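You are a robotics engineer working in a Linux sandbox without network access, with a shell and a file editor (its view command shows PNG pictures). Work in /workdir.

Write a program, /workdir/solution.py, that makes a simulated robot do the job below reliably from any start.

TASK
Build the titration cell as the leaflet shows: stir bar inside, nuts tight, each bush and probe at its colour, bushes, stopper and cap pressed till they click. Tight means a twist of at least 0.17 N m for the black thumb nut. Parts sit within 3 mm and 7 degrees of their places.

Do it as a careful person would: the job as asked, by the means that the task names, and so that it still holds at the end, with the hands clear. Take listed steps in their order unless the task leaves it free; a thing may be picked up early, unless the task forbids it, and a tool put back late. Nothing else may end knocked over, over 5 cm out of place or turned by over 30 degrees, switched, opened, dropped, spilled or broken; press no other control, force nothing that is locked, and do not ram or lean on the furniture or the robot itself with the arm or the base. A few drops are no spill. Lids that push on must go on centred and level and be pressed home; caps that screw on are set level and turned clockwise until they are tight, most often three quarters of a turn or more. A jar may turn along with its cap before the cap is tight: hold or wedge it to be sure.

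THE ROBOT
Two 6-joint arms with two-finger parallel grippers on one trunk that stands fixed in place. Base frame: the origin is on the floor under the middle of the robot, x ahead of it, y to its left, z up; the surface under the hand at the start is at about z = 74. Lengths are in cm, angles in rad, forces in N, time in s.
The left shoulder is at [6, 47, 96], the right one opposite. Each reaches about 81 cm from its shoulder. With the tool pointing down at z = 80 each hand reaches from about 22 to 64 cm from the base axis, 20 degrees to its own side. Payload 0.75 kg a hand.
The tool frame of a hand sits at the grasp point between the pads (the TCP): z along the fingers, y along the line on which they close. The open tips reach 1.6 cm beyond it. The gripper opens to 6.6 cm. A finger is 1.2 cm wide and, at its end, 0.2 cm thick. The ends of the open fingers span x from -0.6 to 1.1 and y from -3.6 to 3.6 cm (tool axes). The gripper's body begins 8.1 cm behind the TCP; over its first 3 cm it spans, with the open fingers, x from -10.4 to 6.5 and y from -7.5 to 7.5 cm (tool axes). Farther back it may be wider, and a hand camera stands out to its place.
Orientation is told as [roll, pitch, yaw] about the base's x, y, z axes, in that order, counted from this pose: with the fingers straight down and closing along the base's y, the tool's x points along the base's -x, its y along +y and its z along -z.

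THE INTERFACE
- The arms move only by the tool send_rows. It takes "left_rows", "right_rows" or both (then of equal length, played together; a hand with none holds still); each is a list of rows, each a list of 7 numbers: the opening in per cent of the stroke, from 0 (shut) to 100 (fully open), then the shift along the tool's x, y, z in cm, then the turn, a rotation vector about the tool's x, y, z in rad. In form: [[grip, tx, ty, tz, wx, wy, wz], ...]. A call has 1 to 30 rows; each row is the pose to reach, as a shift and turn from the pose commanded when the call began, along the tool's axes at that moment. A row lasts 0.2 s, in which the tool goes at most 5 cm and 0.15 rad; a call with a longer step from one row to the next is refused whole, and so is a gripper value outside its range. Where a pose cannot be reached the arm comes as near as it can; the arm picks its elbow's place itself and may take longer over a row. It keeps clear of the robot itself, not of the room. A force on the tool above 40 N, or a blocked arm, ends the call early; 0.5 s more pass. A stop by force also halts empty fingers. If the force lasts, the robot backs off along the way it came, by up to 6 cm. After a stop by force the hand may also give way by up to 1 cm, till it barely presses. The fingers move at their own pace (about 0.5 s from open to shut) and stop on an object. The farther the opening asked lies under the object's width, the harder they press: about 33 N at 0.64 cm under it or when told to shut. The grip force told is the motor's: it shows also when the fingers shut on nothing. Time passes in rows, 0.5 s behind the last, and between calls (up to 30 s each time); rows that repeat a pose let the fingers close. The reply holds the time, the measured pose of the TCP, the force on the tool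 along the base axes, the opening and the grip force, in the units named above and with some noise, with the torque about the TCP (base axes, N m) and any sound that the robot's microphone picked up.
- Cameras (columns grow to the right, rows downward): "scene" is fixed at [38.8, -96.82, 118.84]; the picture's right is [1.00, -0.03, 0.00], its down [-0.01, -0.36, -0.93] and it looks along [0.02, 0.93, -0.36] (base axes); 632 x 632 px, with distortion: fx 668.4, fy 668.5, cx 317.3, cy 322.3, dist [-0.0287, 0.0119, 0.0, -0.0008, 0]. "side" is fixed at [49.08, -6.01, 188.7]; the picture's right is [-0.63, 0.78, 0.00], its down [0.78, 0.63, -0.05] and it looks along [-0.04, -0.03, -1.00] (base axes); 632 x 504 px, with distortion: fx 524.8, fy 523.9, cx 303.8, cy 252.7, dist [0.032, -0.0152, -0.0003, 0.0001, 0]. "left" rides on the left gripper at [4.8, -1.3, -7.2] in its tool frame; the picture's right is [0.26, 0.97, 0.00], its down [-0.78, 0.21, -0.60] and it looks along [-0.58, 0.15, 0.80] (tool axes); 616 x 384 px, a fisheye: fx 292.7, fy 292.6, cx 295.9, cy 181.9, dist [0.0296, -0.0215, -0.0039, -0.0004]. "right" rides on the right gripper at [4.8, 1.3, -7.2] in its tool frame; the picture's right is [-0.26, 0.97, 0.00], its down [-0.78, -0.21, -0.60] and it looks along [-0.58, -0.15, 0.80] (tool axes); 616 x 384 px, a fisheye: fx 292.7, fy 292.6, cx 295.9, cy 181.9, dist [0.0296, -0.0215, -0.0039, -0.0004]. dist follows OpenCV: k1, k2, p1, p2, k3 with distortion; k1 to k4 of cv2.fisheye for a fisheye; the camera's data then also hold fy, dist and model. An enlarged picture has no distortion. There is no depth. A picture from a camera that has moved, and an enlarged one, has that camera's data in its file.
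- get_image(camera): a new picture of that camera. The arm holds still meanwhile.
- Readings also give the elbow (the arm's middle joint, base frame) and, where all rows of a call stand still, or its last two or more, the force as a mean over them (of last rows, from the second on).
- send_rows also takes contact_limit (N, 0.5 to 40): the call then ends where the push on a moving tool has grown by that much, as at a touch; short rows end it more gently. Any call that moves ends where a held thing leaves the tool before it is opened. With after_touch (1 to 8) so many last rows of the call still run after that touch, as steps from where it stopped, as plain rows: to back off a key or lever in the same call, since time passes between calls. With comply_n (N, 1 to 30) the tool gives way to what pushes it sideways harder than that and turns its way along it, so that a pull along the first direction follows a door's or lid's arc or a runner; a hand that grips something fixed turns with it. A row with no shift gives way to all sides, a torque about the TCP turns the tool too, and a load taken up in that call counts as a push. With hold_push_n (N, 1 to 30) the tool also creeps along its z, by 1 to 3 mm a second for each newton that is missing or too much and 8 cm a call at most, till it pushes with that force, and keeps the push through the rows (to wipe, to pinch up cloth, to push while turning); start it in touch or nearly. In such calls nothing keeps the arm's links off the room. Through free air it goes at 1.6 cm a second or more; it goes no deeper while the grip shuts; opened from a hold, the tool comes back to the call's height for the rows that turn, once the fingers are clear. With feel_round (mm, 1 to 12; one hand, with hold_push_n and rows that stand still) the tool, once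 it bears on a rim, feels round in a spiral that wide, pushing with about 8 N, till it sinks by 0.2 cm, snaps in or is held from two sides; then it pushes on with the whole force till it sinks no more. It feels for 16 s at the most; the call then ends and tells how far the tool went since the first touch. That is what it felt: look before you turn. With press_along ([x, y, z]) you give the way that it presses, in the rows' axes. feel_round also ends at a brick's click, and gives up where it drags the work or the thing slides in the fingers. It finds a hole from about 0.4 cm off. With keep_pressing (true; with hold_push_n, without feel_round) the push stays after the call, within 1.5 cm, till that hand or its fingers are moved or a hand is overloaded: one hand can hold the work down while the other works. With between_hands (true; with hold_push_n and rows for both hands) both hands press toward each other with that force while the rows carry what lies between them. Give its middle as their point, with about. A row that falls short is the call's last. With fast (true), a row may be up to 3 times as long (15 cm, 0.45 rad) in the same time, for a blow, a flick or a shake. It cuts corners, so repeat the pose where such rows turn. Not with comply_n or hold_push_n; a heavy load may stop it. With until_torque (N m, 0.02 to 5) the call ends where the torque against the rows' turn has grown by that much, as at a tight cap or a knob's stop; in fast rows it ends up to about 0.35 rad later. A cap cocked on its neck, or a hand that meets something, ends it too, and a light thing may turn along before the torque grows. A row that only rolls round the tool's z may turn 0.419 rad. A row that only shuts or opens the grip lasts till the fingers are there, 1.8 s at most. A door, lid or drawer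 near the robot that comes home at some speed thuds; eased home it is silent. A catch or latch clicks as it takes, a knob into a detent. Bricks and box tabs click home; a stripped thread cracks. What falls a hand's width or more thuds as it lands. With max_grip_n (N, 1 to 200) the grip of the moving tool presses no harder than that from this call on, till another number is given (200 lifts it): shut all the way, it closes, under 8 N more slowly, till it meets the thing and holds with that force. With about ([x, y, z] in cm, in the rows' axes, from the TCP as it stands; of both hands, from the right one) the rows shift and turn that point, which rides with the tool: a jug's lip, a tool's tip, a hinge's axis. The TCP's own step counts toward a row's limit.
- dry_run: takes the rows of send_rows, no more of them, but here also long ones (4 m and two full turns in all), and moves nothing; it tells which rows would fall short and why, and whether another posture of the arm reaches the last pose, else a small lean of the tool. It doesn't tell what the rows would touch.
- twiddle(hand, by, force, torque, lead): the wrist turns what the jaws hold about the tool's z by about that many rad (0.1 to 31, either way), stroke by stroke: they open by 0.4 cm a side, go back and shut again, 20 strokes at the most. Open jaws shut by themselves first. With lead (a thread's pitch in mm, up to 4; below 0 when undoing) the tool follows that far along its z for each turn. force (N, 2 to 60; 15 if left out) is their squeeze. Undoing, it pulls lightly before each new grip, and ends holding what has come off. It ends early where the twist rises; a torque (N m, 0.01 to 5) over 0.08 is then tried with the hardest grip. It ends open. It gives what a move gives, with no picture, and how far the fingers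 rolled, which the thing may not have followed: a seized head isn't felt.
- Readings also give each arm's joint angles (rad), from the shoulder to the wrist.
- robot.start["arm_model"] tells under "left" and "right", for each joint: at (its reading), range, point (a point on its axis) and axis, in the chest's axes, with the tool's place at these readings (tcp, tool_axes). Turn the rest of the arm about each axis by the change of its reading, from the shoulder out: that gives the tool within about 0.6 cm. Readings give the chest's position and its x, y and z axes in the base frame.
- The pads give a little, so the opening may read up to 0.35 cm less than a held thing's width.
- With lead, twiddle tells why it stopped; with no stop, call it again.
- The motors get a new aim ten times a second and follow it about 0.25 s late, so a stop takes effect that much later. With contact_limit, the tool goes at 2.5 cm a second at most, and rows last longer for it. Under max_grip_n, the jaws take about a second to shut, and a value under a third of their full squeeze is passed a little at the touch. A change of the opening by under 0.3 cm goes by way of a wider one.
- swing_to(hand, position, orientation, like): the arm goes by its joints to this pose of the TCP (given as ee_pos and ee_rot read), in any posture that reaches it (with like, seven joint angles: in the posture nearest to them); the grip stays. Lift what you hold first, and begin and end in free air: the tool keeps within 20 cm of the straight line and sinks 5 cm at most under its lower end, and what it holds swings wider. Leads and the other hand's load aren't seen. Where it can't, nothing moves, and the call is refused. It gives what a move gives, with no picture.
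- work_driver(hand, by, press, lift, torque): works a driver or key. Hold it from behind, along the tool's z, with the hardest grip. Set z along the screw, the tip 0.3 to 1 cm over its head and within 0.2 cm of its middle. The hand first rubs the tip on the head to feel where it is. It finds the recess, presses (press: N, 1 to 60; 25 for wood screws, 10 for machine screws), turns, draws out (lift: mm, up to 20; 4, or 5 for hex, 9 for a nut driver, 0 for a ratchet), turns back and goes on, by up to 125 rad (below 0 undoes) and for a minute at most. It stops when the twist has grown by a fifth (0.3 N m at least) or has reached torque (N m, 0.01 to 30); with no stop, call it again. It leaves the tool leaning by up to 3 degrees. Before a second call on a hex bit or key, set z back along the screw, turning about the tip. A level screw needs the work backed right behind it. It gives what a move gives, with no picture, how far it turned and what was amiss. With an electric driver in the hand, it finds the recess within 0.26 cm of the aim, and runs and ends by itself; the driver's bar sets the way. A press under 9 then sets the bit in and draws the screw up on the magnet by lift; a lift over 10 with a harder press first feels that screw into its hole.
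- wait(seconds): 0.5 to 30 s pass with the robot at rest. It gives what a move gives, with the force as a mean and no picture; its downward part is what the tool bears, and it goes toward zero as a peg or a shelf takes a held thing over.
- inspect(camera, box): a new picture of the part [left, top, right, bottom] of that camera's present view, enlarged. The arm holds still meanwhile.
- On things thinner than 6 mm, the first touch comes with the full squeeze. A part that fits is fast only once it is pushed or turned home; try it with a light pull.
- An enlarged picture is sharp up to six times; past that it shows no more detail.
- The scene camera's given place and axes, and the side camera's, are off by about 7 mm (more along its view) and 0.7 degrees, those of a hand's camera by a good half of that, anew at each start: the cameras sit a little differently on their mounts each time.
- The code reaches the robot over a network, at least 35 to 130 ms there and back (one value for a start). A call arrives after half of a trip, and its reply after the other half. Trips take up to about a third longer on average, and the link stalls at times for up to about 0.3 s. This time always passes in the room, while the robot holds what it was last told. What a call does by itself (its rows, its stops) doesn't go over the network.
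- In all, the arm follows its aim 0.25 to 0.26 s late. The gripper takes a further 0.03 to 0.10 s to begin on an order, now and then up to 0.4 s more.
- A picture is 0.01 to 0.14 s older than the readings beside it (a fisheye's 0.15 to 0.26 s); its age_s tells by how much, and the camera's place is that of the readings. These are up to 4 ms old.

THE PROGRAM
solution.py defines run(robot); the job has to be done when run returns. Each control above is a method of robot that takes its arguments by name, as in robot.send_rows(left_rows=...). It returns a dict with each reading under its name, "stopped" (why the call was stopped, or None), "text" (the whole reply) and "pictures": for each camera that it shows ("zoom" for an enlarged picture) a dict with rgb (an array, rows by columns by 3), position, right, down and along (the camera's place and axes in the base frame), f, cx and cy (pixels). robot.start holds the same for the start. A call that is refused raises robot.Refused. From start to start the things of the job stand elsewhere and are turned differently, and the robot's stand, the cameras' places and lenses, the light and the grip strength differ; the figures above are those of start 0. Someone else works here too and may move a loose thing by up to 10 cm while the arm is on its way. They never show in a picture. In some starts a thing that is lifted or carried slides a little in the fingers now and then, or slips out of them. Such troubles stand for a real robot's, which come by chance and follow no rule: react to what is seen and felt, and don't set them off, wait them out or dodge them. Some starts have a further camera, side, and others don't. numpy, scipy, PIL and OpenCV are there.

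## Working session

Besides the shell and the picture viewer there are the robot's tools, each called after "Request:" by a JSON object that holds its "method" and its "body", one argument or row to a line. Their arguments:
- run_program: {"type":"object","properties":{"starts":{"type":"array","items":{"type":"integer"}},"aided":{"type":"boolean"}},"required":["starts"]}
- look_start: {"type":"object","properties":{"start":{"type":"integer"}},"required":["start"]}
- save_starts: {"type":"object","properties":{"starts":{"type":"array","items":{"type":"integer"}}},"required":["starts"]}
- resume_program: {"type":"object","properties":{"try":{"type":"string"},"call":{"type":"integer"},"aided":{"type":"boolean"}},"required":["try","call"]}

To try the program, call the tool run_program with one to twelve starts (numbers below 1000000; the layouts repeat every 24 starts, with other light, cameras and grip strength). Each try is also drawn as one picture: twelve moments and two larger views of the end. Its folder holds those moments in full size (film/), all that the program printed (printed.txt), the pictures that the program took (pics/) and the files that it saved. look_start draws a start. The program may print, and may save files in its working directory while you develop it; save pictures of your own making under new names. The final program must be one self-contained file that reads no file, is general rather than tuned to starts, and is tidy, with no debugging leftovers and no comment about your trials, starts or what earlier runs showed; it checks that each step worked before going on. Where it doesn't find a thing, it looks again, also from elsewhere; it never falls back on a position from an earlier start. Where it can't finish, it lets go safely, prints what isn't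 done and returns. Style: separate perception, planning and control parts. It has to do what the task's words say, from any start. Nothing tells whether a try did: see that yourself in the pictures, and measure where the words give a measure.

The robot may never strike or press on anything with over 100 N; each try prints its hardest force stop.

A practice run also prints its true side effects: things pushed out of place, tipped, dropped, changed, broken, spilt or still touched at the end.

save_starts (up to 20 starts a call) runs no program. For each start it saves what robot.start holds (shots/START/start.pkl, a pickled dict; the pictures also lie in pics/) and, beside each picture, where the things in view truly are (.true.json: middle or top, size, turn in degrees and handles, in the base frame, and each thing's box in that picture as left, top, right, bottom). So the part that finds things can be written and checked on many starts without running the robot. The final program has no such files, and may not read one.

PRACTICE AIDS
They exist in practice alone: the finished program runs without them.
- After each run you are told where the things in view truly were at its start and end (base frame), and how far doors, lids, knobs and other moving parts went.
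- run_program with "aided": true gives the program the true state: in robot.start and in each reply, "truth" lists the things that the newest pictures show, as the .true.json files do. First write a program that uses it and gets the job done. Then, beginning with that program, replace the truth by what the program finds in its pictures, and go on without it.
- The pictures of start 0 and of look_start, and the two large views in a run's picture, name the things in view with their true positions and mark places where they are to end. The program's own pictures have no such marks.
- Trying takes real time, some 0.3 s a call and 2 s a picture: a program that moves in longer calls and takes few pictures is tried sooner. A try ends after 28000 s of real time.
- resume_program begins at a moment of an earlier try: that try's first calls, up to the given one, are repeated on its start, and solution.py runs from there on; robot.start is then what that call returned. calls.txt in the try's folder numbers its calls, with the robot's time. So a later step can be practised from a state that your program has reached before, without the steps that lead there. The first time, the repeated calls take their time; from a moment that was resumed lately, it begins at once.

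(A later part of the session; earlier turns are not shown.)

```bash
cd /workdir; cat src/e_perception.py
```

```text
# ======================================================================================
# Perception: calibrating the arms, finding the things and gauging what is held
# ======================================================================================

GAUGED, SEEN, SURE = 0.5, 0.55, 0.8     # shares of a thing's edges that must show
CELL_SEEN = 0.35
MAP_PITCH = 0.4


class World:
    """The things on the table; a pose of None means that a thing has not been found."""

    def __init__(self):
        self.cell = Body("cell", CELL)
        self.steps = parts_list(self.cell)
        self.parts = [part for step in self.steps for part in step]
        self.fixtures = []
        self.ground = None      # a solid over that part of the table which is known to be there

    @property
    def bodies(self):
        return [body for body in (self.cell, *self.parts, *self.fixtures) if body.pose is not None]

    @property
    def shelves(self):
        """The level faces over the table on which a part may come to lie: middle and half size."""
        cell = self.cell.pose
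        return [(cell(UP * VESSEL_FLOOR), (VESSEL_RADIUS,) * 2), (cell(UP * PLATE_TOP), (6.5, 9.5)),
                *((part.pose(UP * LID_TOP), (9.0, 9.0)) for part in self.parts if part.kind is LID and part.pose),
                *((body.pose.p * [1, 1, 0] + UP * body.top, (body.shape.hull.radius,) * 2) for body in self.fixtures)]


class Calibration:
    """Learns how the joints and hand cameras truly sit, from pictures of the fingers and cell."""

    OFFSET_SPREAD = np.array([0.015, 0.015, 0.015, 0.04, 0.04, 0.04])
    JOINT_NOISE = np.array([0.002, 0.002, 0.003, 0.006, 0.006, 0.006])
    MOUNT_SPREAD = spread(0.45, 0.006)
    CELL_FREEDOM = [0, 1, 5]

    def __init__(self, arms, cell):
        self.arms, self.cell = arms, cell
        self.samples = {}
        self.mounts = {arm: (arm.mount, np.diag(self.MOUNT_SPREAD) ** 2) for arm in arms}

    def fit_mount(self, arm, views):
        """Fits the open fingers to the median of the pictures, in which the background fades."""
        view = views[0].at(arm.told_mount)
        view.rgb = np.percentile([v.rgb for v in views], 60, axis=0).astype(np.uint8)
        view.blurs, view.rig, view.others = {}, [], []
        fingers = Body("fingers", finger_shape(STROKE), Pose())
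        camera = Unknown(view, self.MOUNT_SPREAD)
        shifts = grid(*[span(1.2, 0.12)] * 3, [0], [0], [0])
        view.pose = view.pose.nudged(-best_move([view], [fingers], [], shifts, ORIGIN, 0.12)[0])
        fit([view], [fingers], [], [camera], 0.2)
        if support([view], [fingers], []) > SEEN:
            arm.mount = view.pose
            self.mounts[arm] = view.pose, 4 * camera.covariance

    def add(self, view, angle):
        """Locates a camera, which may be turned by an angle, by the cell in its picture."""
        located = placed(view).at(view.pose)
        if not in_sight(located, [self.cell], [], 120):
            return
        aim_camera(located, [self.cell], [], angle)
        camera = Unknown(located, spread(2.0, 0.06))
        for reach in (1.0, 0.4):
            fit([located], [self.cell], [], [camera], reach)
        if support([located], [self.cell], [], 100) > SEEN:
            self.samples[view] = self.cell.pose.inverse() @ located.pose, 4 * camera.covariance
            self.solve()

    def solve(self):
        count = 12 * len(self.arms) + len(self.CELL_FREEDOM)
        for _ in range(4):
            blocks = [self.sample_rows(view, count) for view in self.samples]
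            blocks += [self.prior_rows(arm, count) for arm in self.arms]
            blocks.append((0.1 * np.eye(count)[-3:], np.zeros(3)))
            step = np.linalg.lstsq(*(np.concatenate(column) for column in zip(*blocks)), rcond=None)[0]
            for arm, change in zip(self.arms, step[:-3].reshape(-1, 12)):
                arm.offsets, arm.mount = arm.offsets + change[:6], arm.mount.nudged(change[6:])
            self.cell.pose = self.cell.pose.nudged(np.eye(6)[:, self.CELL_FREEDOM] @ step[-3:])

    def sample_rows(self, view, count):
        arm, (relative, covariance) = view.arm, self.samples[view]
        q = view.reading + arm.offsets
        expected, measured = arm.camera_at(view.reading), self.cell.pose @ relative
        jacobian = arm.linkage.jacobian(q, expected.p)
        rows, first = np.zeros((6, count)), 12 * self.arms.index(arm)
        rows[:, first:first + 12] = np.c_[jacobian, np.kron(np.eye(2), arm.linkage.tool(q).R)]
        rows[:, -3:] = -lever(measured.p - self.cell.pose.p)[:, self.CELL_FREEDOM]
        root = whitener(covariance + (jacobian * self.JOINT_NOISE ** 2) @ jacobian.T)
        miss = root @ expected.twist_to(measured)
        root = root / np.sqrt(1 + miss @ miss / 25)
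        return root @ rows, root @ expected.twist_to(measured)

    def prior_rows(self, arm, count):
        mount, covariance = self.mounts[arm]
        root = np.diag(np.r_[1 / self.OFFSET_SPREAD, np.zeros(6)])
        root[6:, 6:] = whitener(covariance)
        rows = np.eye(count)[12 * self.arms.index(arm):][:12]
        return root @ rows, root @ np.r_[-arm.offsets, arm.mount.twist_to(mount)]

    def learn(self, arm, views):
        self.fit_mount(arm, views)
        for view in views * 2:
            if view not in self.samples:
                self.add(view, 0.04 if self.count(arm) > 1 else 0.13)

    def count(self, arm):
        return sum(view.arm is arm for view in self.samples)


def placed(view):
    """Puts a hand camera's view, and the fingers in it, where the calibration now has them."""
    view.pose = view.arm.camera_at(view.reading)
    view.rig = [fingers.at(view.arm.mount.inverse()) for fingers in view.rig]
    return view


def whitener(covariance):
    return np.linalg.inv(np.linalg.cholesky(covariance))


class ColourMap:
    """A level sheet at a height over a face: at each point, the share of the views that see a colour."""

    def __init__(self, views, covers, middle, half, height):
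        self.axes, self.floor = [middle[k] + span(half[k], MAP_PITCH) for k in (0, 1)], middle[2]
        size = [len(axis) for axis in self.axes]
        points = at_height(grid(*self.axes), self.floor + height)
        seen, votes = np.zeros(len(points)), {}
        for view in views:
            weight = np.minimum(view.scale(points), 12.0) ** 2 * view.shows(points, covers)
            columns, rows = view.project(points[weight > 0]).round().astype(int).T
            seen += weight
            for colour, mask in view.masks.items():
                votes.setdefault(colour, np.zeros(len(points)))[weight > 0] += \
                    weight[weight > 0] * mask[rows, columns]
        self.shares = {colour: (vote / (seen + 15.0)).reshape(size) for colour, vote in votes.items()}

    def patches(self, colour, footprint, yaws, most):
        """Where, and how turned, patches of a colour with this outline lie: (merit, place, yaw)."""
        half = int(np.abs(footprint).max() * 1.42 / MAP_PITCH) + 4
        cells = grid(*[np.arange(-half, half + 1) * MAP_PITCH] * 2)
        planes = ConvexHull(footprint).equations
        merits = []
        for yaw in yaws:
            outside = (cells @ rot_z(yaw)[:2, :2] @ planes[:, :2].T + planes[:, 2]).max(1)
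            inner, ring = outside < 0.05, np.abs(outside - 1.0) < 0.6
            kernel = (inner / inner.sum() - ring / ring.sum()).reshape(2 * half + 1, -1)
            merits.append(cv2.filter2D(self.shares[colour], -1, kernel))
        merit, turn = np.max(merits, 0), np.argmax(merits, 0)
        peaks = np.argwhere((merit >= cv2.dilate(merit, np.ones((9, 9)))) & (merit > 0.08))
        found = [(merit[i, j], np.array([self.axes[0][i], self.axes[1][j], self.floor]), yaws[turn[i, j]])
                 for i, j in peaks]
        return sorted(found, key=lambda patch: -patch[0])[:most]


class Sight:
    """Takes pictures and keeps the world up to date with them."""

    def __init__(self, link, arms, world):
        self.link, self.arms, self.world = link, arms, world
        self.calibration = Calibration(arms, world.cell)
        self.lenses = {arm: View(link.start["pictures"][arm.side]) for arm in arms}

    def take_scene(self):
        return View(self.link("get_image", camera="scene")["pictures"]["scene"])

    def take(self, arm):
        return self.hand_view(arm, self.link("get_image", camera=arm.side)["pictures"][arm.side])

    def zoom(self, arm, point, radius):
        """An enlarged picture of what lies within a radius of a point, or else a plain one."""
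        lens = self.lenses[arm].at(arm.camera)
        half = np.clip(radius * lens.scale(point), 32, lens.size[1] / 2 - 1)
        if not lens.contains(lens.project(point)):
            return self.take(arm)
        middle = np.clip(lens.project(point), half, lens.size - 1 - half)
        box = [int(round(edge)) for edge in (*(middle - half), *(middle + half))]
        return self.hand_view(arm, self.link("inspect", camera=arm.side, box=box)["pictures"]["zoom"])

    def hand_view(self, arm, picture):
        view = View(picture)
        view.arm, view.reading, view.pose = arm, arm.reading, arm.camera
        view.rig = [arm.bodies()[0].at(arm.mount.inverse())]
        view.others = arm.other.bodies()
        return view

    def find_cell(self, view, tilt):
        """Locates the cell in a view that may be off by tilt; False if it does not show."""
        def guess(seen, pose, half):
            shifts = grid(span(half, 0.5), span(half, 0.5), [0], [0], [0], span(0.3, 0.15))
            twist, score = best_move([seen], [cell.at(pose)], [], shifts, pose.p, 0.5)
            return score, pose.nudged(twist)

        def refine(pose, farther):
            line = cell.at(pose).middle - view.pose.p
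            shift = unit(line * [1, 1, 0]) * farther
            seen = view.at(view.pose.turned(rot_between(line, line + shift), view.pose.p))
            body = cell.at(guess(seen, pose.shifted(shift), 1.5)[1])
            unknowns = [Unknown(body, spread((9.0, 9.0, 1e-3), (1e-4, 1e-4, 0.2))),
                        Unknown(seen, spread(0.7, tilt), prior=view.pose)]
            for reach in (1.0, 0.4):
                fit([seen], [body], [], unknowns, reach)
            return support([seen], [body], [], 150), body.pose

        cell = self.world.cell
        guesses = [guess(view, Pose([x, y, TABLE]), 4.0)
                   for x, y in grid(np.arange(34, 75, 8), np.arange(-28, 29, 8))]
        guesses.sort(key=lambda scored: -scored[0])
        share, pose = max((refine(pose, farther) for _, pose in guesses[:5] for farther in (-5, 0, 5)),
                          key=lambda scored: scored[0])
        debug("say", "cell", round(share, 2), pose.p)
        cell.pose = pose if share > CELL_SEEN else None
        return share > CELL_SEEN

    def match(self, body, guesses, views, turn, covers):
        """Fits a body on the table from the best of some poses; gives its support and pose."""
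        middle = body.at(guesses[0])
        top = middle.middle * [1, 1, 0] + UP * (middle.top - 0.5)
        covers = [cover for cover in covers if cover.name != body.name]
        views = sorted(views, key=lambda view: -view.scale(top))
        views = list(itertools.islice((v for v in views if v.shows(top[None], covers)[0]), 4))
        if not views:
            return 0.0, guesses[0]
        twists = grid(span(1.2, 0.2), span(1.2, 0.2), [0], [0], [0], {-turn, 0.0, turn})
        trials = []
        for guess in guesses:
            twist, score = best_move(views, [body.at(guess)], covers, twists, top, 0.2)
            trials.append((score, guess.turned(rot_exp(twist[3:]), top).shifted(twist[:3])))
        body = body.at(max(trials, key=lambda trial: trial[0])[1])
        views = [view.at(view.pose) for view in views]
        unknowns = [Unknown(body, spread((1.0, 1.0, 1e-3), (1e-4, 1e-4, 2 * turn + 1e-4)))]
        fit(views, [body], covers, unknowns + [Unknown(v, spread(0.1, 1e-4)) for v in views], 0.3)
        return support(views, [body], covers, 30), body.pose

    def candidates(self, part, rest, sheet):
        """What may be a part in one of its ways to rest: (merit, poses, slack in yaw, covers)."""
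        kind = part.kind
        resting = kind.rests[rest].shifted(-kind.rests[rest](kind.mark) * [1, 1, 0])
        height = {"racked": RACK_TOP + 0.7, "upright": 1.0}.get(rest, 0.6)
        corners = resting(kind.shape.hull.corners)[:, :2]
        if kind is LID:
            yaws, headings, slack = np.arange(36) * np.pi / 18, [0.0, np.pi], 0.08
        elif kind is BAR:
            yaws, headings, slack = np.arange(12) * np.pi / 12, [0.0], 0.2
        else:
            corners, yaws = circle(kind.width / 2, 12), [0.0]
            headings, slack = [0.0], 0.35 * (kind.sides > 0)
            if rest == "lying":
                headings, slack = np.arange(8) * np.pi / 4, 0.26
        return [(merit, [Pose(at, rot_z(yaw + heading)) @ resting for heading in headings], slack,
                 [Body("socket", SOCKET, Pose(at))] if rest == "racked" else [])
                for merit, at, yaw in sheet(height).patches(kind.colour, corners, yaws, 5)]

    def search(self, parts, views, middle, half, upset=False):
        """Looks for parts on the level of a middle, within half of it; upset ones may rest in any way."""
        world = self.world
        sheet = lru_cache(lambda height: ColourMap(views, world.bodies, middle, half, height))
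        for part in parts:
            found = []
            for rest in list(part.kind.rests)[:None if upset else 1]:
                for merit, guesses, slack, covers in self.candidates(part, rest, sheet):
                    mark = guesses[0](part.kind.mark)[None]
                    free = all(body.gaps(mark, 1.0)[0] > 0.0 for body in world.bodies)
                    if free and all(share < SURE or merit > 0.7 * best for share, best, _ in found):
                        share, pose = self.match(part, guesses, views, slack, world.bodies + covers)
                        found += [(share, merit, pose)] * (share > SEEN)
            if found:
                part.pose = max(found, key=lambda f: f[0] + 0.3 * f[1])[2]

    def retrieve(self, part, views, place):
        """Looks for a lost part in its seat, on the table round a place and on what stands there."""
        if part.kind is not BAR and part.host.pose and part.last_seen is not None:
            share, pose = self.match(part, [part.home.raised(part.kind.thread)], views, 0.0, self.world.bodies)
            if share > SURE and flat_distance(pose.p, part.home.p) < 0.6:
                part.pose = part.home.raised(part.kind.thread)
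        for middle, half in [(place, (16.0, 16.0)), *self.world.shelves]:
            if part.pose is None and flat_distance(middle, place) < 16.0:
                self.search([part], views, middle, half, upset=True)

    def survey(self, views):
        """Finds the parts not yet found, and what else stands among them."""
        world = self.world
        middle, half = world.cell.pose.p + [-5.0, -3.0, 0.0], (21.0, 42.0)
        missing = [part for part in world.parts if part.pose is None]
        probes = [part for part in world.parts if "racked" in part.kind.rests]
        self.search([part for part in missing if part in probes], views, middle, half)
        racked = [probe.pose.p[:2] for probe in probes if probe.pose is not None]
        world.fixtures = [rack_around(racked)] if racked else []
        missing.sort(key=lambda part: -part.kind.shape.hull.radius)
        self.search([part for part in missing if part not in probes], views, middle, half)
        block = Body("block", BLOCK)
        sheet = ColourMap(views, world.bodies, middle, half, 2.2)
        for _, at, yaw in sheet.patches("white", rectangle(2.0, 2.0), np.arange(6) * np.pi / 12, 3):
            share, block.pose = self.match(block, [Pose(at, rot_z(yaw))], views, 0.12, world.bodies)
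            if share > SEEN:
                world.fixtures.append(block)
                break
        corners = np.vstack([body.pose(body.shape.hull.corners) for body in world.bodies])
        world.ground = slab(outline(corners[:, :2]), 0.0, 2 * TABLE)

    def spot(self, arm, part):
        """Locates a loose part from close by; False if it is no longer where it was."""
        view = self.zoom(arm, part.middle, part.shape.hull.radius + 2.0)
        covers = [body for body in self.world.bodies if body is not part]
        turn = 0.1 if part.kind.sides or part.pose.tilt > 0.5 else 0.0
        share, pose = self.match(part, [part.pose], [view], turn, covers)
        if share > SEEN:
            body, tilt = part.at(pose), 0.015 if "racked" in part.kind.rests else 1e-4
            fit([view], [body], covers, [Unknown(body, spread((0.5, 0.5, 0.02), (tilt, tilt, turn + 1e-4)))], 0.1)
            part.pose = body.pose
        debug("spot", part.name, share, [view], [part], covers)
        return share > SEEN

    def landmarks(self, part):
        """The things by which the cameras are located when a part is brought to its seat."""
        cell = self.world.cell
        fitted = [other for other in self.world.parts if other.fitted and other.kind is not BAR]
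        return [body for body in [cell] * (part.host is cell) + fitted if body is not part]

    def locate(self, view, landmarks, covers, slack):
        """Moves a view's pose to where the landmarks match; gives it as an unknown."""
        camera = Unknown(view, spread(0.2, 0.008))
        if not in_sight(view, landmarks, covers):
            return camera
        for size in (slack * (0.35 + 0.025 * np.linalg.norm(landmarks[0].middle - view.pose.p)), 0.2):
            shifts = grid(span(size, size / 9), span(size, size / 9), span(0.4, 0.4)) @ view.pose.R.T
            twist, _ = best_move([view], landmarks, covers, np.c_[shifts, 0 * shifts], ORIGIN, size / 9)
            view.pose = view.pose.nudged(-twist)
        fit([view], landmarks, covers, [camera], 0.15)
        return camera

    def look_at_seat(self, arm, part, pose):
        """Enlarged pictures of a part at a pose over its seat, from its own arm and the other."""
        corners = np.vstack([pose(part.shape.hull.corners), part.home(part.shape.hull.corners[:1])])
        middle = (corners.min(0) + corners.max(0)) / 2
        radius = max(4.5, np.linalg.norm(corners - middle, axis=1).max() + 1.5)
        return [self.zoom(eye, middle, radius) for eye in (arm, arm.other)]

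    def gauge(self, arm, part, slack=1.0):
        """Measures where a part, held or not, and an arm are to the part's seat.

        slack widens the search. Returns False if the part or the seat fails to show.
        """
        held = arm.load is part
        body = part.at(arm.tool @ arm.hold if held else part.pose)
        own, _ = views = self.look_at_seat(arm, part, body.pose)
        landmarks = self.landmarks(part)
        covers = [other for other in self.world.bodies if other is not part] + [body]
        cameras = [self.locate(view, landmarks, covers, slack) for view in views]
        if slack > 1.0 and in_sight(own, landmarks, covers) and support(views[1:], landmarks, covers) < GAUGED:
            views, cameras = views[:1], cameras[:1]
        moves = np.diag([1.0] * 3 + [1 / max(part.shape.hull.radius, 2.5)] * 3)
        if held:
            expected = arm.mount.inverse() @ arm.hold
            body.pose, tool = own.pose @ expected, own.pose @ arm.mount.inverse()
            slides = moves[[0, 2, 4]] @ np.kron(np.eye(2), tool.R.T)
            sweep(views, body, covers, slides, 0.9 * slack, tool(PAD))
            unknown = Unknown(body, spread(9.0, 1.0))
            ties = [(cameras[0], unknown, own.pose.inverse() @ body.pose, spread(0.3, 0.06))]
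        else:
            sweep(views, body, covers, moves[:3], 0.9 * slack, body.middle)
            sweep(views, body, covers, moves[2:5], 0.5, body.middle)
            unknown, ties = Unknown(body, spread(0.5, 0.05)), []
        sweep(views, body, covers, moves[:3], 0.25, body.middle)
        for reach in (0.3, 0.08):
            fit(views, [body, *landmarks], covers, [*cameras, unknown], reach, ties)
        shares = [support(views, [body], covers), support(views, landmarks, covers),
                  *(support([v], landmarks, covers) for v in views if in_sight(v, landmarks, covers))]
        debug("gauge", part.name, shares, views, [body, *landmarks], covers)
        if min(shares) < GAUGED:
            return slack == 1.0 and self.gauge(arm, part, 2.0)
        arm.bias, part.pose = own.pose @ arm.camera_at(own.reading).inverse(), body.pose
        if held:
            arm.hold = arm.tool.inverse() @ body.pose
        return True


def rack_around(places):
    middle, size, degrees = cv2.minAreaRect(np.array(places, np.float32))
    shape = Shape(solids=[slab(rectangle(size[0] / 2 + 2.0, size[1] / 2 + 2.0), 0.0, RACK_TOP)])
    return Body("rack", shape, Pose([*middle, TABLE], rot_z(np.radians(degrees))))
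```

```bash
cd /workdir; cat src/f_planning.py; cat hook.py; cat x/full.py; cat mk.py
```

```text
# ======================================================================================
# Planning: where to look from, how to hold a part and which way to carry it
# ======================================================================================

TRAVEL_GAP = 2.5
HOVER = 3.5                 # how far over a part on the table the hand waits
PICK_PLAY, RELEASE_PLAY = 1.8, 0.8      # how much wider than a part the fingers open
LEG_COST = 4.0
STROKE_STEP = 0.12         # rad between the tool poses that turn a nut
SPINS = rot_z(np.arange(24) * np.pi / 12)


def clearance(moving, fixed, most):
    """The least gap between two lists of bodies, or of the first above the table."""
    gaps = [body.bottom - TABLE for body in moving]
    return min(most, *gaps, *(a.gap_to(b, most) for a in moving for b in fixed))


def excess(value, limit):
    return np.maximum(value - limit, 0.0)


def pinch(lean, heading, at, floor):
    """The tool pose with the pads over a point and the fingertips just at a floor."""
    R = leaning(lean, heading)
    lowest = (at_height(FINGER_TIP, FINGERTIP[2]) @ R[2]).min()
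    return Pose([*(at - R @ PAD)[:2], floor - lowest], R)


@lru_cache(maxsize=None)
def grasps(kind):
    """Tool poses in a part's frame; spinning them about its axis gives all the ways to hold it."""
    leans, (low, high) = np.radians([0, 10, 20, 28, 35, 42, 48, 54, 62, 70]), kind.band
    floors = [] if kind is BAR else np.arange(low, max(high - 1.2, low + 0.1), 0.7)
    found = [pinch(lean, 0.0, ORIGIN, floor) for lean in leans for floor in floors]
    if "lying" in kind.rests:
        rest = kind.rests["lying"]
        found += [rest.inverse() @ pinch(lean, heading, rest(kind.mark), 0.15)
                  for lean in leans[:7] for heading in (0.0, np.pi)]
    if "overturned" in kind.rests:
        floor = kind.length - high + 0.3
        found += [kind.rests["overturned"].inverse() @ pinch(lean, 0.0, ORIGIN, floor)
                  for lean in leans[2:8]]
    return found


def strain(q):
    """How ill postures suit fine work: near a limit, stretched, or with the wrist in line."""
    bend = q[..., 2] - ELBOW_STRAIGHT
    cost = ((excess(0.75, bend) / 0.35) ** 2 + 3.0 * excess(0.35, np.abs(q[..., 4]))
            + 0.2 * q[..., 3] ** 2 + 0.1 * q[..., 5] ** 2)
    feasible = (bend > 0.3) & ((q > JOINT_LOW + 0.12) & (q < JOINT_HIGH - 0.12)).all(-1)
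    return np.where(feasible, cost, np.inf)


class Place:
    """A pose of a part, with the cost of each way to hold it there: by arm, grasp and spin.

    The part comes or goes straight up by rise. Costs grow as ways are checked for room.
    """

    def __init__(self, planner, part, pose, rise, play, extra=0.0):
        self.planner, self.part, self.pose, self.rise, self.play = planner, part, pose, rise, play
        ways = grasps(part.kind)
        self.R = pose.R @ SPINS @ np.array([way.R for way in ways])[:, None]
        self.p = pose(np.einsum("sij,gj->gsi", SPINS, [way.p for way in ways]))
        self.cost = np.full((len(planner.arms), *self.p.shape[:2]), np.inf)
        self.checked, self.is_last = set(), False
        level = (np.abs(self.R[..., 2, 1]) < 0.1) & (self.R[..., 2, 2] < -0.25)
        p, R = self.p[level], self.R[level]
        hand = planner.hand_cost(p, R) + extra
        for cost, arm in zip(self.cost, planner.arms):
            low = arm.linkage.solve(p, R)
            cost[level] = hand + (strain(low) + strain(arm.linkage.solve(p + UP * rise, R, low))) / 2

    def tool(self, way):
        return Pose(self.p[way[1:]], self.R[way[1:]])

    def check(self, way):
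        """Adds what the things nearby cost a way; True if that had been done before."""
        if way in self.checked:
            return True
        self.checked.add(way)
        arm, part = self.planner.arms[way[0]], self.part
        fixed = self.planner.obstacles(arm, part, idle=True)
        for height in (0.0, 0.35, self.rise / 2, self.rise):
            tool = self.tool(way).raised(height)
            fingers, *rest = arm.linkage.bodies(arm.linkage.solve(tool.p, tool.R),
                                                part.kind.width + self.play, arm.side)
            near, far = clearance([fingers], fixed, 0.5), clearance(rest, [*fixed, part.at(self.pose)], 2.5)
            if near < 0.05 or far < 0.6:
                self.cost[way] = np.inf
                return False
            if height == 0.35:
                self.cost[way] += 4.0 * (0.5 - near) + 0.6 * (2.5 - far) - 0.2
        return False


class Leg:
    """The cheapest way to carry a part from one place to another in one hold."""

    def __init__(self, start, end):
        self.start, self.end = start, end
        sides = start.part.kind.sides or len(SPINS)
        a, b = (place.cost.reshape(*place.cost.shape[:2], sides, -1) for place in (start, end))
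        total = a.min(2) + b.min(2)
        arm, grasp, turn = map(int, np.unravel_index(total.argmin(), total.shape))
        self.ways = [(arm, grasp, int(side[arm, grasp, :, turn].argmin()) * total.shape[2] + turn)
                     for side in (a, b)]
        self.cost, self.arm = total[arm, grasp, turn] + LEG_COST, start.planner.arms[arm]

    def check(self):
        return self.start.check(self.ways[0]) and self.end.check(self.ways[1])

    @property
    def pick(self):
        return self.start.tool(self.ways[0])

    @property
    def hold(self):
        """The part's pose in the tool's frame."""
        return self.pick.inverse() @ self.start.pose

    @property
    def goal(self):
        """The part's pose at the end."""
        return self.end.tool(self.ways[1]) @ self.hold


def ranked(routes):
    """The legs of the open ones among some routes, each a list of places, the cheapest first."""
    heap = [(0.0, k) for k in range(len(routes))]
    while heap:
        known, k = heapq.heappop(heap)
        legs = [Leg(a, b) for a, b in zip(routes[k], routes[k][1:])]
        cost = sum(leg.cost for leg in legs)
        if cost < np.inf:
            if cost <= known + 1e-9 and all(leg.check() for leg in legs):
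                yield legs
            else:
                heapq.heappush(heap, (cost, k))


def cheapest(routes):
    return next(ranked(routes), [])


class Planner:
    """Chooses postures and ways for the arms from what is known of the world."""

    def __init__(self, arms, world):
        self.arms, self.world = arms, world

    def viewing(self, arm, target, distance, slant, lean, swerve=0.0):
        """Joint angles from which the camera sees a target, slanting from straight down."""
        heading = bearing(target - arm.linkage.shoulder) + swerve
        R = leaning(lean, heading)
        eye = target - distance * leaning(slant, heading)[:, 2]
        tool = arm.linkage.within_reach(Pose(eye - R @ arm.mount.p, R))
        return arm.linkage.solve(tool.p, tool.R)

    def watching(self, arm):
        """The posture in which an idle arm looks on."""
        return self.viewing(arm, self.world.cell.pose.p + UP * 12.0, 35.0, 1.15, 0.95)

    def overview(self, arm):
        """A posture from which the middle of the table shows."""
        return self.viewing(arm, np.array([50.0, 0.0, TABLE]), 48.0, 0.7, 0.6)

    def tour(self, arm):
        """Postures from which to see the cell from all round, and the arm's half of the table."""
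        cell, side = self.world.cell.pose.p, np.sign(arm.linkage.shoulder[1])
        near = [(34, 0.8, 0.5, 0.0), (27, 0.55, 0.25, 0.55), (27, 0.95, 0.7, 0.55),
                (24, 0.95, 0.7, 0.0), (27, 0.95, 0.7, -0.55), (27, 0.55, 0.25, -0.55)]
        far = [(6, 27), (-12, 31), (-12, 12)]
        return ([self.viewing(arm, cell + UP * 6.0, distance, slant, lean, swerve * side)
                 for distance, slant, lean, swerve in near]
                + [self.viewing(arm, cell + [x, y * side, 0], 33.0, 0.35, 0.1) for x, y in far])

    def round_trip(self, arm, place):
        """Postures from which to see what lies around a place on the table."""
        return [self.viewing(arm, place, distance, slant, slant - 0.3, swerve)
                for distance, slant, swerve in ((30, 0.3, 0.0), (29, 0.6, 0.6), (29, 0.6, -0.6))]

    def haunts(self, part):
        """The places on the table round which to look for a part, the likeliest first."""
        places = list(self.world.cell.pose.p + at_height(
            [[-12, 22], [3, 22], [-15, -3], [-12, -27], [5, -27]], 0.0))
        if part.last_seen is None:
            return places
        places.sort(key=lambda place: flat_distance(place, part.last_seen))
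        return [np.array([*part.last_seen[:2], TABLE]), *places]

    def in_order(self, parts):
        """The parts of a step, with the seats farthest from the rack's arm first."""
        shoulder = self.arms[1].linkage.shoulder
        return sorted(parts, key=lambda part: -flat_distance(part.home.p, shoulder))

    def obstacles(self, arm, load=None, idle=False):
        """What an arm must keep clear of; with idle, the other arm is taken to be looking on."""
        other = arm.other
        bodies = other.linkage.bodies(self.watching(other), STROKE, other.side) if idle else other.bodies()
        return [body for body in (*self.world.bodies, *bodies, BENCH) if body is not load]

    def hand_cost(self, p, R):
        """What tool poses cost for their lean, for lying low and for nearing the leaflet."""
        corners = p[:, None] + np.einsum("nij,cj->nci", R, PALM.hull.corners)
        height = corners[..., 2] - TABLE
        limit = np.maximum(self.world.cell.pose.p[0] + 12.0, p[:, :1] + 1.0)
        behind = (corners[..., 0] - 0.3 * height - limit).max(1)
        cost = (1.5 * (np.arccos(np.minimum(-R[:, 2, 2], 1.0)) - 0.5) ** 2 + 0.3 * excess(3.0, height.min(1))
                + excess(behind, 0.0))
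        return np.where((height.min(1) > 0.6) & (behind < 3.0), cost, np.inf)

    def goals(self, part):
        """The places that count as a part's own: for the bar, any low over the vessel's floor."""
        if part.kind is not BAR:
            return [Place(self, part, part.home, part.kind.entry + 1.2, RELEASE_PLAY)]
        goals = []
        for arm, ahead, slope, fall in itertools.product(self.arms, (0.8, 1.5, 2.2), (0.0, 0.35, 0.7),
                                                         np.arange(0.3, 4.5, 0.6)):
            heading = rot_z(bearing(part.home.p - arm.linkage.shoulder))
            pose = Pose(part.home.p, heading) @ Pose([ahead, 0, 0], rot_y(np.pi / 2 + slope)) @ Pose(-BAR.mark)
            pose = pose.raised(part.home.p[2] + fall - part.at(pose).bottom)
            goals.append(Place(self, part, pose, POST_TOP - VESSEL_FLOOR, RELEASE_PLAY,
                               fall + slope + 0.3 * ahead))
        return goals

    def relays(self, part, rests):
        """Free places on the table where a part may be set down and taken anew, by spot."""
        kind, ground = part.kind, self.world.ground
        others = np.vstack([body.pose(body.shape.skin[::4]) for body in self.world.bodies
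                            if body is not part]) * [1, 1, 0] + UP * (TABLE + 0.5)
        room, spots = (1.5 if kind is LID else 3.5), []
        for at in [part.pose.p[:2], *(ground.middle[:2] + grid(span(20, 5), span(45, 5)))]:
            near = others[np.linalg.norm(others[:, :2] - at, axis=1) < kind.shape.hull.radius * 2 + room]
            poses = [Pose([*at, TABLE], rot_z(yaw + part.pose.yaw)) @ kind.rests[rest] for rest in rests
                     for yaw in np.arange(12 if kind.sides == 1 or rest == "lying" else 1) * np.pi / 6]
            spots.append([Place(self, part, pose, HOVER, PICK_PLAY) for pose in poses
                          if ground.distance(pose(kind.shape.hull.corners)).max() < 1.0
                          and kind.shape.hull.distance(pose.inverse()(near)).min(initial=room) >= room])
        return spots

    def route(self, part):
        """The legs by which a part gets to its own place."""
        kind = part.kind
        racked = "racked" in kind.rests and part.pose.tilt < 0.5
        start = Place(self, part, part.pose, kind.entry + 0.8 if racked else HOVER, PICK_PLAY)
        for tool in part.tried:
            start.cost[:, (start.R * tool.R).sum((-1, -2)) > 2.85] += 2.0
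        goals = self.goals(part)
        for goal in goals:
            goal.is_last = True
        routes = [[start, goal] for goal in goals]
        legs = cheapest(routes)
        if racked or legs and legs[0].cost < 2 * LEG_COST + 2.0:
            return legs
        goals = [legs[0].end for legs in itertools.islice(ranked([[goal] * 2 for goal in goals]), 12)]
        upright = kind.stands and part.pose.tilt < 2.0
        spots = self.relays(part, ["upright" if upright else "lying"])
        legs = cheapest(routes + [[start, relay, goal] for spot in spots for relay in spot for goal in goals])
        if legs:
            return legs
        spots = self.relays(part, [rest for rest in kind.rests if rest in ("upright", "lying")])
        return cheapest([[start, first, second, goal] for spot in spots for goal in goals[:1]
                         for first, second in itertools.permutations(spot, 2)])

    def stroke(self, nut):
        """The arm that can turn a nut farthest in one go, and its tool poses for that, clockwise."""
        strokes = []
        for arm, lean in itertools.product(self.arms, np.radians(np.arange(5, 56, 5))):
            at, tools = nut.home.p, []
            ahead = bearing(at - arm.linkage.shoulder)
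            for sense in (-1, 1):
                tools.reverse()
                q = arm.linkage.solve(at, leaning(lean, ahead))
                for turn in np.arange(sense > 0, 14) * STROKE_STEP * -sense:
                    tool = pinch(lean, ahead - turn, at, at[2] + NUT.band[0])
                    before, q = q, arm.linkage.solve(tool.p + UP * 0.6, tool.R, q)
                    if (strain(q) + self.hand_cost(tool.p[None], tool.R[None])[0] > 2.0
                            or abs(q[4]) < 0.25 or turn and np.abs(q - before).max() > 0.3):
                        break
                    tools.append(tool)
            strokes.append((len(tools) * np.cos(lean), arm, tools[::-1]))
        return max(strokes, key=lambda stroke: stroke[0])[1:]

    def swings(self, arm, goal):
        """Pairs of postures over the arm's own and over a goal, with a clear swing between."""
        def moving(q):
            bodies = arm.linkage.bodies(q, max(arm.width, arm.opening), arm.side)
            return bodies + ([arm.load.at(bodies[0].pose @ arm.hold)] if arm.load else [])

        def lifted(q, level):
            height = max(0.0, TABLE + level - min(body.bottom for body in moving(q)))
            tool = arm.linkage.within_reach(arm.linkage.tool(q).raised(height))
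            return arm.linkage.solve(tool.p, tool.R, q) if height else q

        fixed = self.obstacles(arm, arm.load)
        for level in (4.0, 7.0, 10.0, 13.0, 15.5, 18.0, 20.5, 24.0, 30.0):
            a, b = lifted(arm.q, level), lifted(goal, level)
            way = np.linspace(a, b, int(np.abs(b - a) @ [25, 25, 15, 5, 5, 3]) + 3)
            if level == 30.0 or all(clearance(moving(q), fixed, TRAVEL_GAP) >= TRAVEL_GAP for q in way):
                yield a, b
# ---- development hook ----
import pickle as _pk, io as _io, time as _time, traceback as _tb, base64 as _b64, zlib as _zl, os as _os
np.set_printoptions(precision=2,suppress=True,linewidth=200)
import builtins as _bi
_LOGF=[None]
def print(*a,loud=False,**k):
    if _LOGF[0] is None: _LOGF[0]=open('dev.txt','a') if _os.environ.get('NOLOG') is None and 'RESUME' in globals() else False
    if _LOGF[0]: _bi.print(*a,file=_LOGF[0],flush=True)
    if loud or not _LOGF[0] or str(a[0]).startswith(('TROUBLE','Giving','Not done','Traceback','REFUSED','The ')): _bi.print(*a,**k)
class Proxy:
    def __init__(s,robot,n=0):
        s.robot,s.n,s.start,s.Refused,s.log,s.truth,s.job=robot,n,robot.start,robot.Refused,[],{},None
        s.keep(robot.start)
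    def keep(s,r):
        t=r.get('truth') or []
        if isinstance(t,dict): t=t.get('things',t)
        if t: s.last_truth=t
    def __getattr__(s,name):
        f=getattr(s.robot,name)
        def call(**kw):
            t0=_time.time()
            try: r=f(**kw)
            except s.Refused as e:
                print('REFUSED',name,str(e)[:200]);s.log.append(dict(n=s.n,name=name,refused=str(e)));raise
            s.n+=1;s.keep(r)
            fr=_tb.extract_stack()[-6:-1]
            s.log.append(dict(n=s.n,name=name,kw=kw,r={k:v for k,v in r.items() if k!='pictures'},dt=_time.time()-t0,where=[x.name for x in fr],
                 before={a.side:(a.aim,a.reading,a.offsets,a.bias.p,a.bias.R) for a in s.job.arms} if s.job else None))
            if r.get('stopped'): print('  STOP',s.n,name,str(r['stopped'])[:90])
            if r.get('heard'): print('  HEARD',s.n,r['heard'],name,[x.name for x in fr][-4:])
            if 'short' in r['text']: print('  TEXT',s.n,[l[:200] for l in r['text'].split('\n') if 'short' in l])
            return r
        return call
def _named():
    d={}
    for k,v in globals().items():
        if isinstance(v,(type,Kind,Shape)) and getattr(v,'__module__',None) in (Pose.__module__,): d[k]=v
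        if k in('BUSHES','PROBES'): d.update({f'{k}.{c}':x for c,x in v.items()})
    d.update({k+'.shape':v.shape for k,v in list(d.items()) if isinstance(v,Kind)})
    d['BENCH']=BENCH
    d.update({f'F.{w/10}':finger_shape(round(w/10,1)) for w in range(0,68)})
    return d
def dumps(obj):
    ids={id(v):k for k,v in _named().items()}
    class P(_pk.Pickler):
        def persistent_id(s,o):
            if isinstance(o,Proxy): return 'ROBOT'
            if isinstance(o,dict) and 'pictures' in o and not KEEP_RGB[0]: return 'NONE'
            return ids.get(id(o))
    b=_io.BytesIO();P(b,4).dump(obj);return b.getvalue()
def loads(b,robot=None):
    d=_named();d['ROBOT']=robot;d['NONE']=None
    class U(_pk.Unpickler):
        def persistent_load(s,k): return d[k]
    return U(_io.BytesIO(b)).load()
def _view_state(v):
    d={k:x for k,x in v.__dict__.items() if k not in('masks','blurs')};d['blurs']={}
    if not KEEP_RGB[0]: d['rgb']=None
    return d
KEEP_RGB=[True];View.__getstate__=_view_state
def save(name,obj,rgb=True):
    KEEP_RGB[0]=rgb;open(name,'wb').write(_zl.compress(dumps(obj),1));KEEP_RGB[0]=True
def load(name,robot=None): return loads(_zl.decompress(open(name,'rb').read()),robot)
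def snap(job,tag=''):
    save(f'state_{job.robot.n:04d}.bin',job,rgb=False);print(f'[{job.robot.n}] t={_time.time()-T0:.0f} cpu={_time.process_time():.0f}',tag)
T0=_time.time()
def run(robot):
    if RESUME:
        px=Proxy(robot,RESUME[1]);job=load(globals().get('STATE') or f'/workdir/runs/{RESUME[0]}/state_{RESUME[1]:04d}.bin',px)
    else:
        px=Proxy(robot);job=Job(px)
    px.job=job
    job.robot=px
    if not hasattr(job,'link'): job.link=Link(px)
    job.link.robot=px;job.link.arms=job.arms
    for o in (job.sight,*job.arms): o.link=job.link
    try: main(job)
    except Exception: print(_tb.format_exc()[-1500:],loud=True)
    finally: _pk.dump(px.log,open('log.pkl','wb'));print('end',px.n,'t=%.0f'%(_time.time()-T0),_time.strftime('%H:%M:%S',_time.gmtime(T0)),loud=True)
VERBOSE=set(); SHOTS=[0]
def debug(tag,*a):
    if tag in('spot','gauge','check'):
        name,share,views,bodies,covers=a;SHOTS[0]+=1;ims=[]
        print(f'  {tag}#{SHOTS[0]}',name,np.round(share,2))
        if PICS:
            for v in views:
                im=np.ascontiguousarray(v.rgb).copy()
                for b in bodies:
                    e=Edges(v,b,covers)
                    for p,w in zip(e.pixels,e.hits() if len(e) else []): cv2.circle(im,(int(round(p[0]*16)),int(round(p[1]*16))),12,(0,255,0) if w else (255,0,255),-1,cv2.LINE_AA,4)
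                ims.append(np.pad(im[::-1,::-1],((0,616-im.shape[0]),(0,0),(0,0))))
            cv2.imwrite(f'dbg_{SHOTS[0]:03d}.jpg',np.hstack(ims)[:,:,::-1],[1,92])
    elif tag=='say': print(*a)
    elif tag=='snap': snap(*a)
    elif tag=='st': st(*a)
    elif tag=='explored': a[0].views=a[1];save('explore.bin',a[0]);a[0].views=None
    elif tag=='found':
        print('  found',a[1].name,a[1].pose and (a[1].middle,round(a[1].pose.tilt,2)));a[0].views=a[2];save(f'find_{a[0].robot.n:04d}.bin',a[0]);a[0].views=None
    elif tag=='enter' and tag in VERBOSE: st(*a,'  enter')
    elif tag in VERBOSE: print('  ',tag,*[np.array2string(np.array(x)*(1e3 if tag=='settle' and k==2 else 1),precision=3 if k<2 else 0,suppress_small=True) for k,x in enumerate(a)])
PICS=True
GLOBAL={}
def st(job,arm,tag=''): print(tag,'h %.2f'%arm.height,(arm.tool@arm.hold).twist_to(arm.load.home_for(arm.tool@arm.hold))[[0,1,3,4,5]]*[1,1,57,57,57],'F',arm.force,'T',arm.torque,'w',arm.width)
def upgrade(job):
    job.views=None;job.sight.calibration=None
    for a,b in zip(job.arms,job.arms[::-1]):
        a.other=b
        for k,v in dict(trim=np.zeros((2,6)),load=None,hold=None).items(): a.__dict__.setdefault(k,v)
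    for p in job.world.parts: p.__dict__.setdefault('last_seen',None)
    return {p.name:p for p in job.world.parts}
VERBOSE={'grip','enter'}
def main(job):
    job.run()
import sys,glob
src='\n\n'.join(open(f).read() for f in sorted(glob.glob('/workdir/src/*.py')))
if len(sys.argv)>1:
    src+='\n\n'+open('/workdir/hook.py').read()+'\n'+open(sys.argv[1]).read()+'\nRESUME=%r\n'%((sys.argv[2],int(sys.argv[3])) if len(sys.argv)>2 else None,)
compile(src,'solution.py','exec');open('/workdir/solution.py','w').write(src)
```

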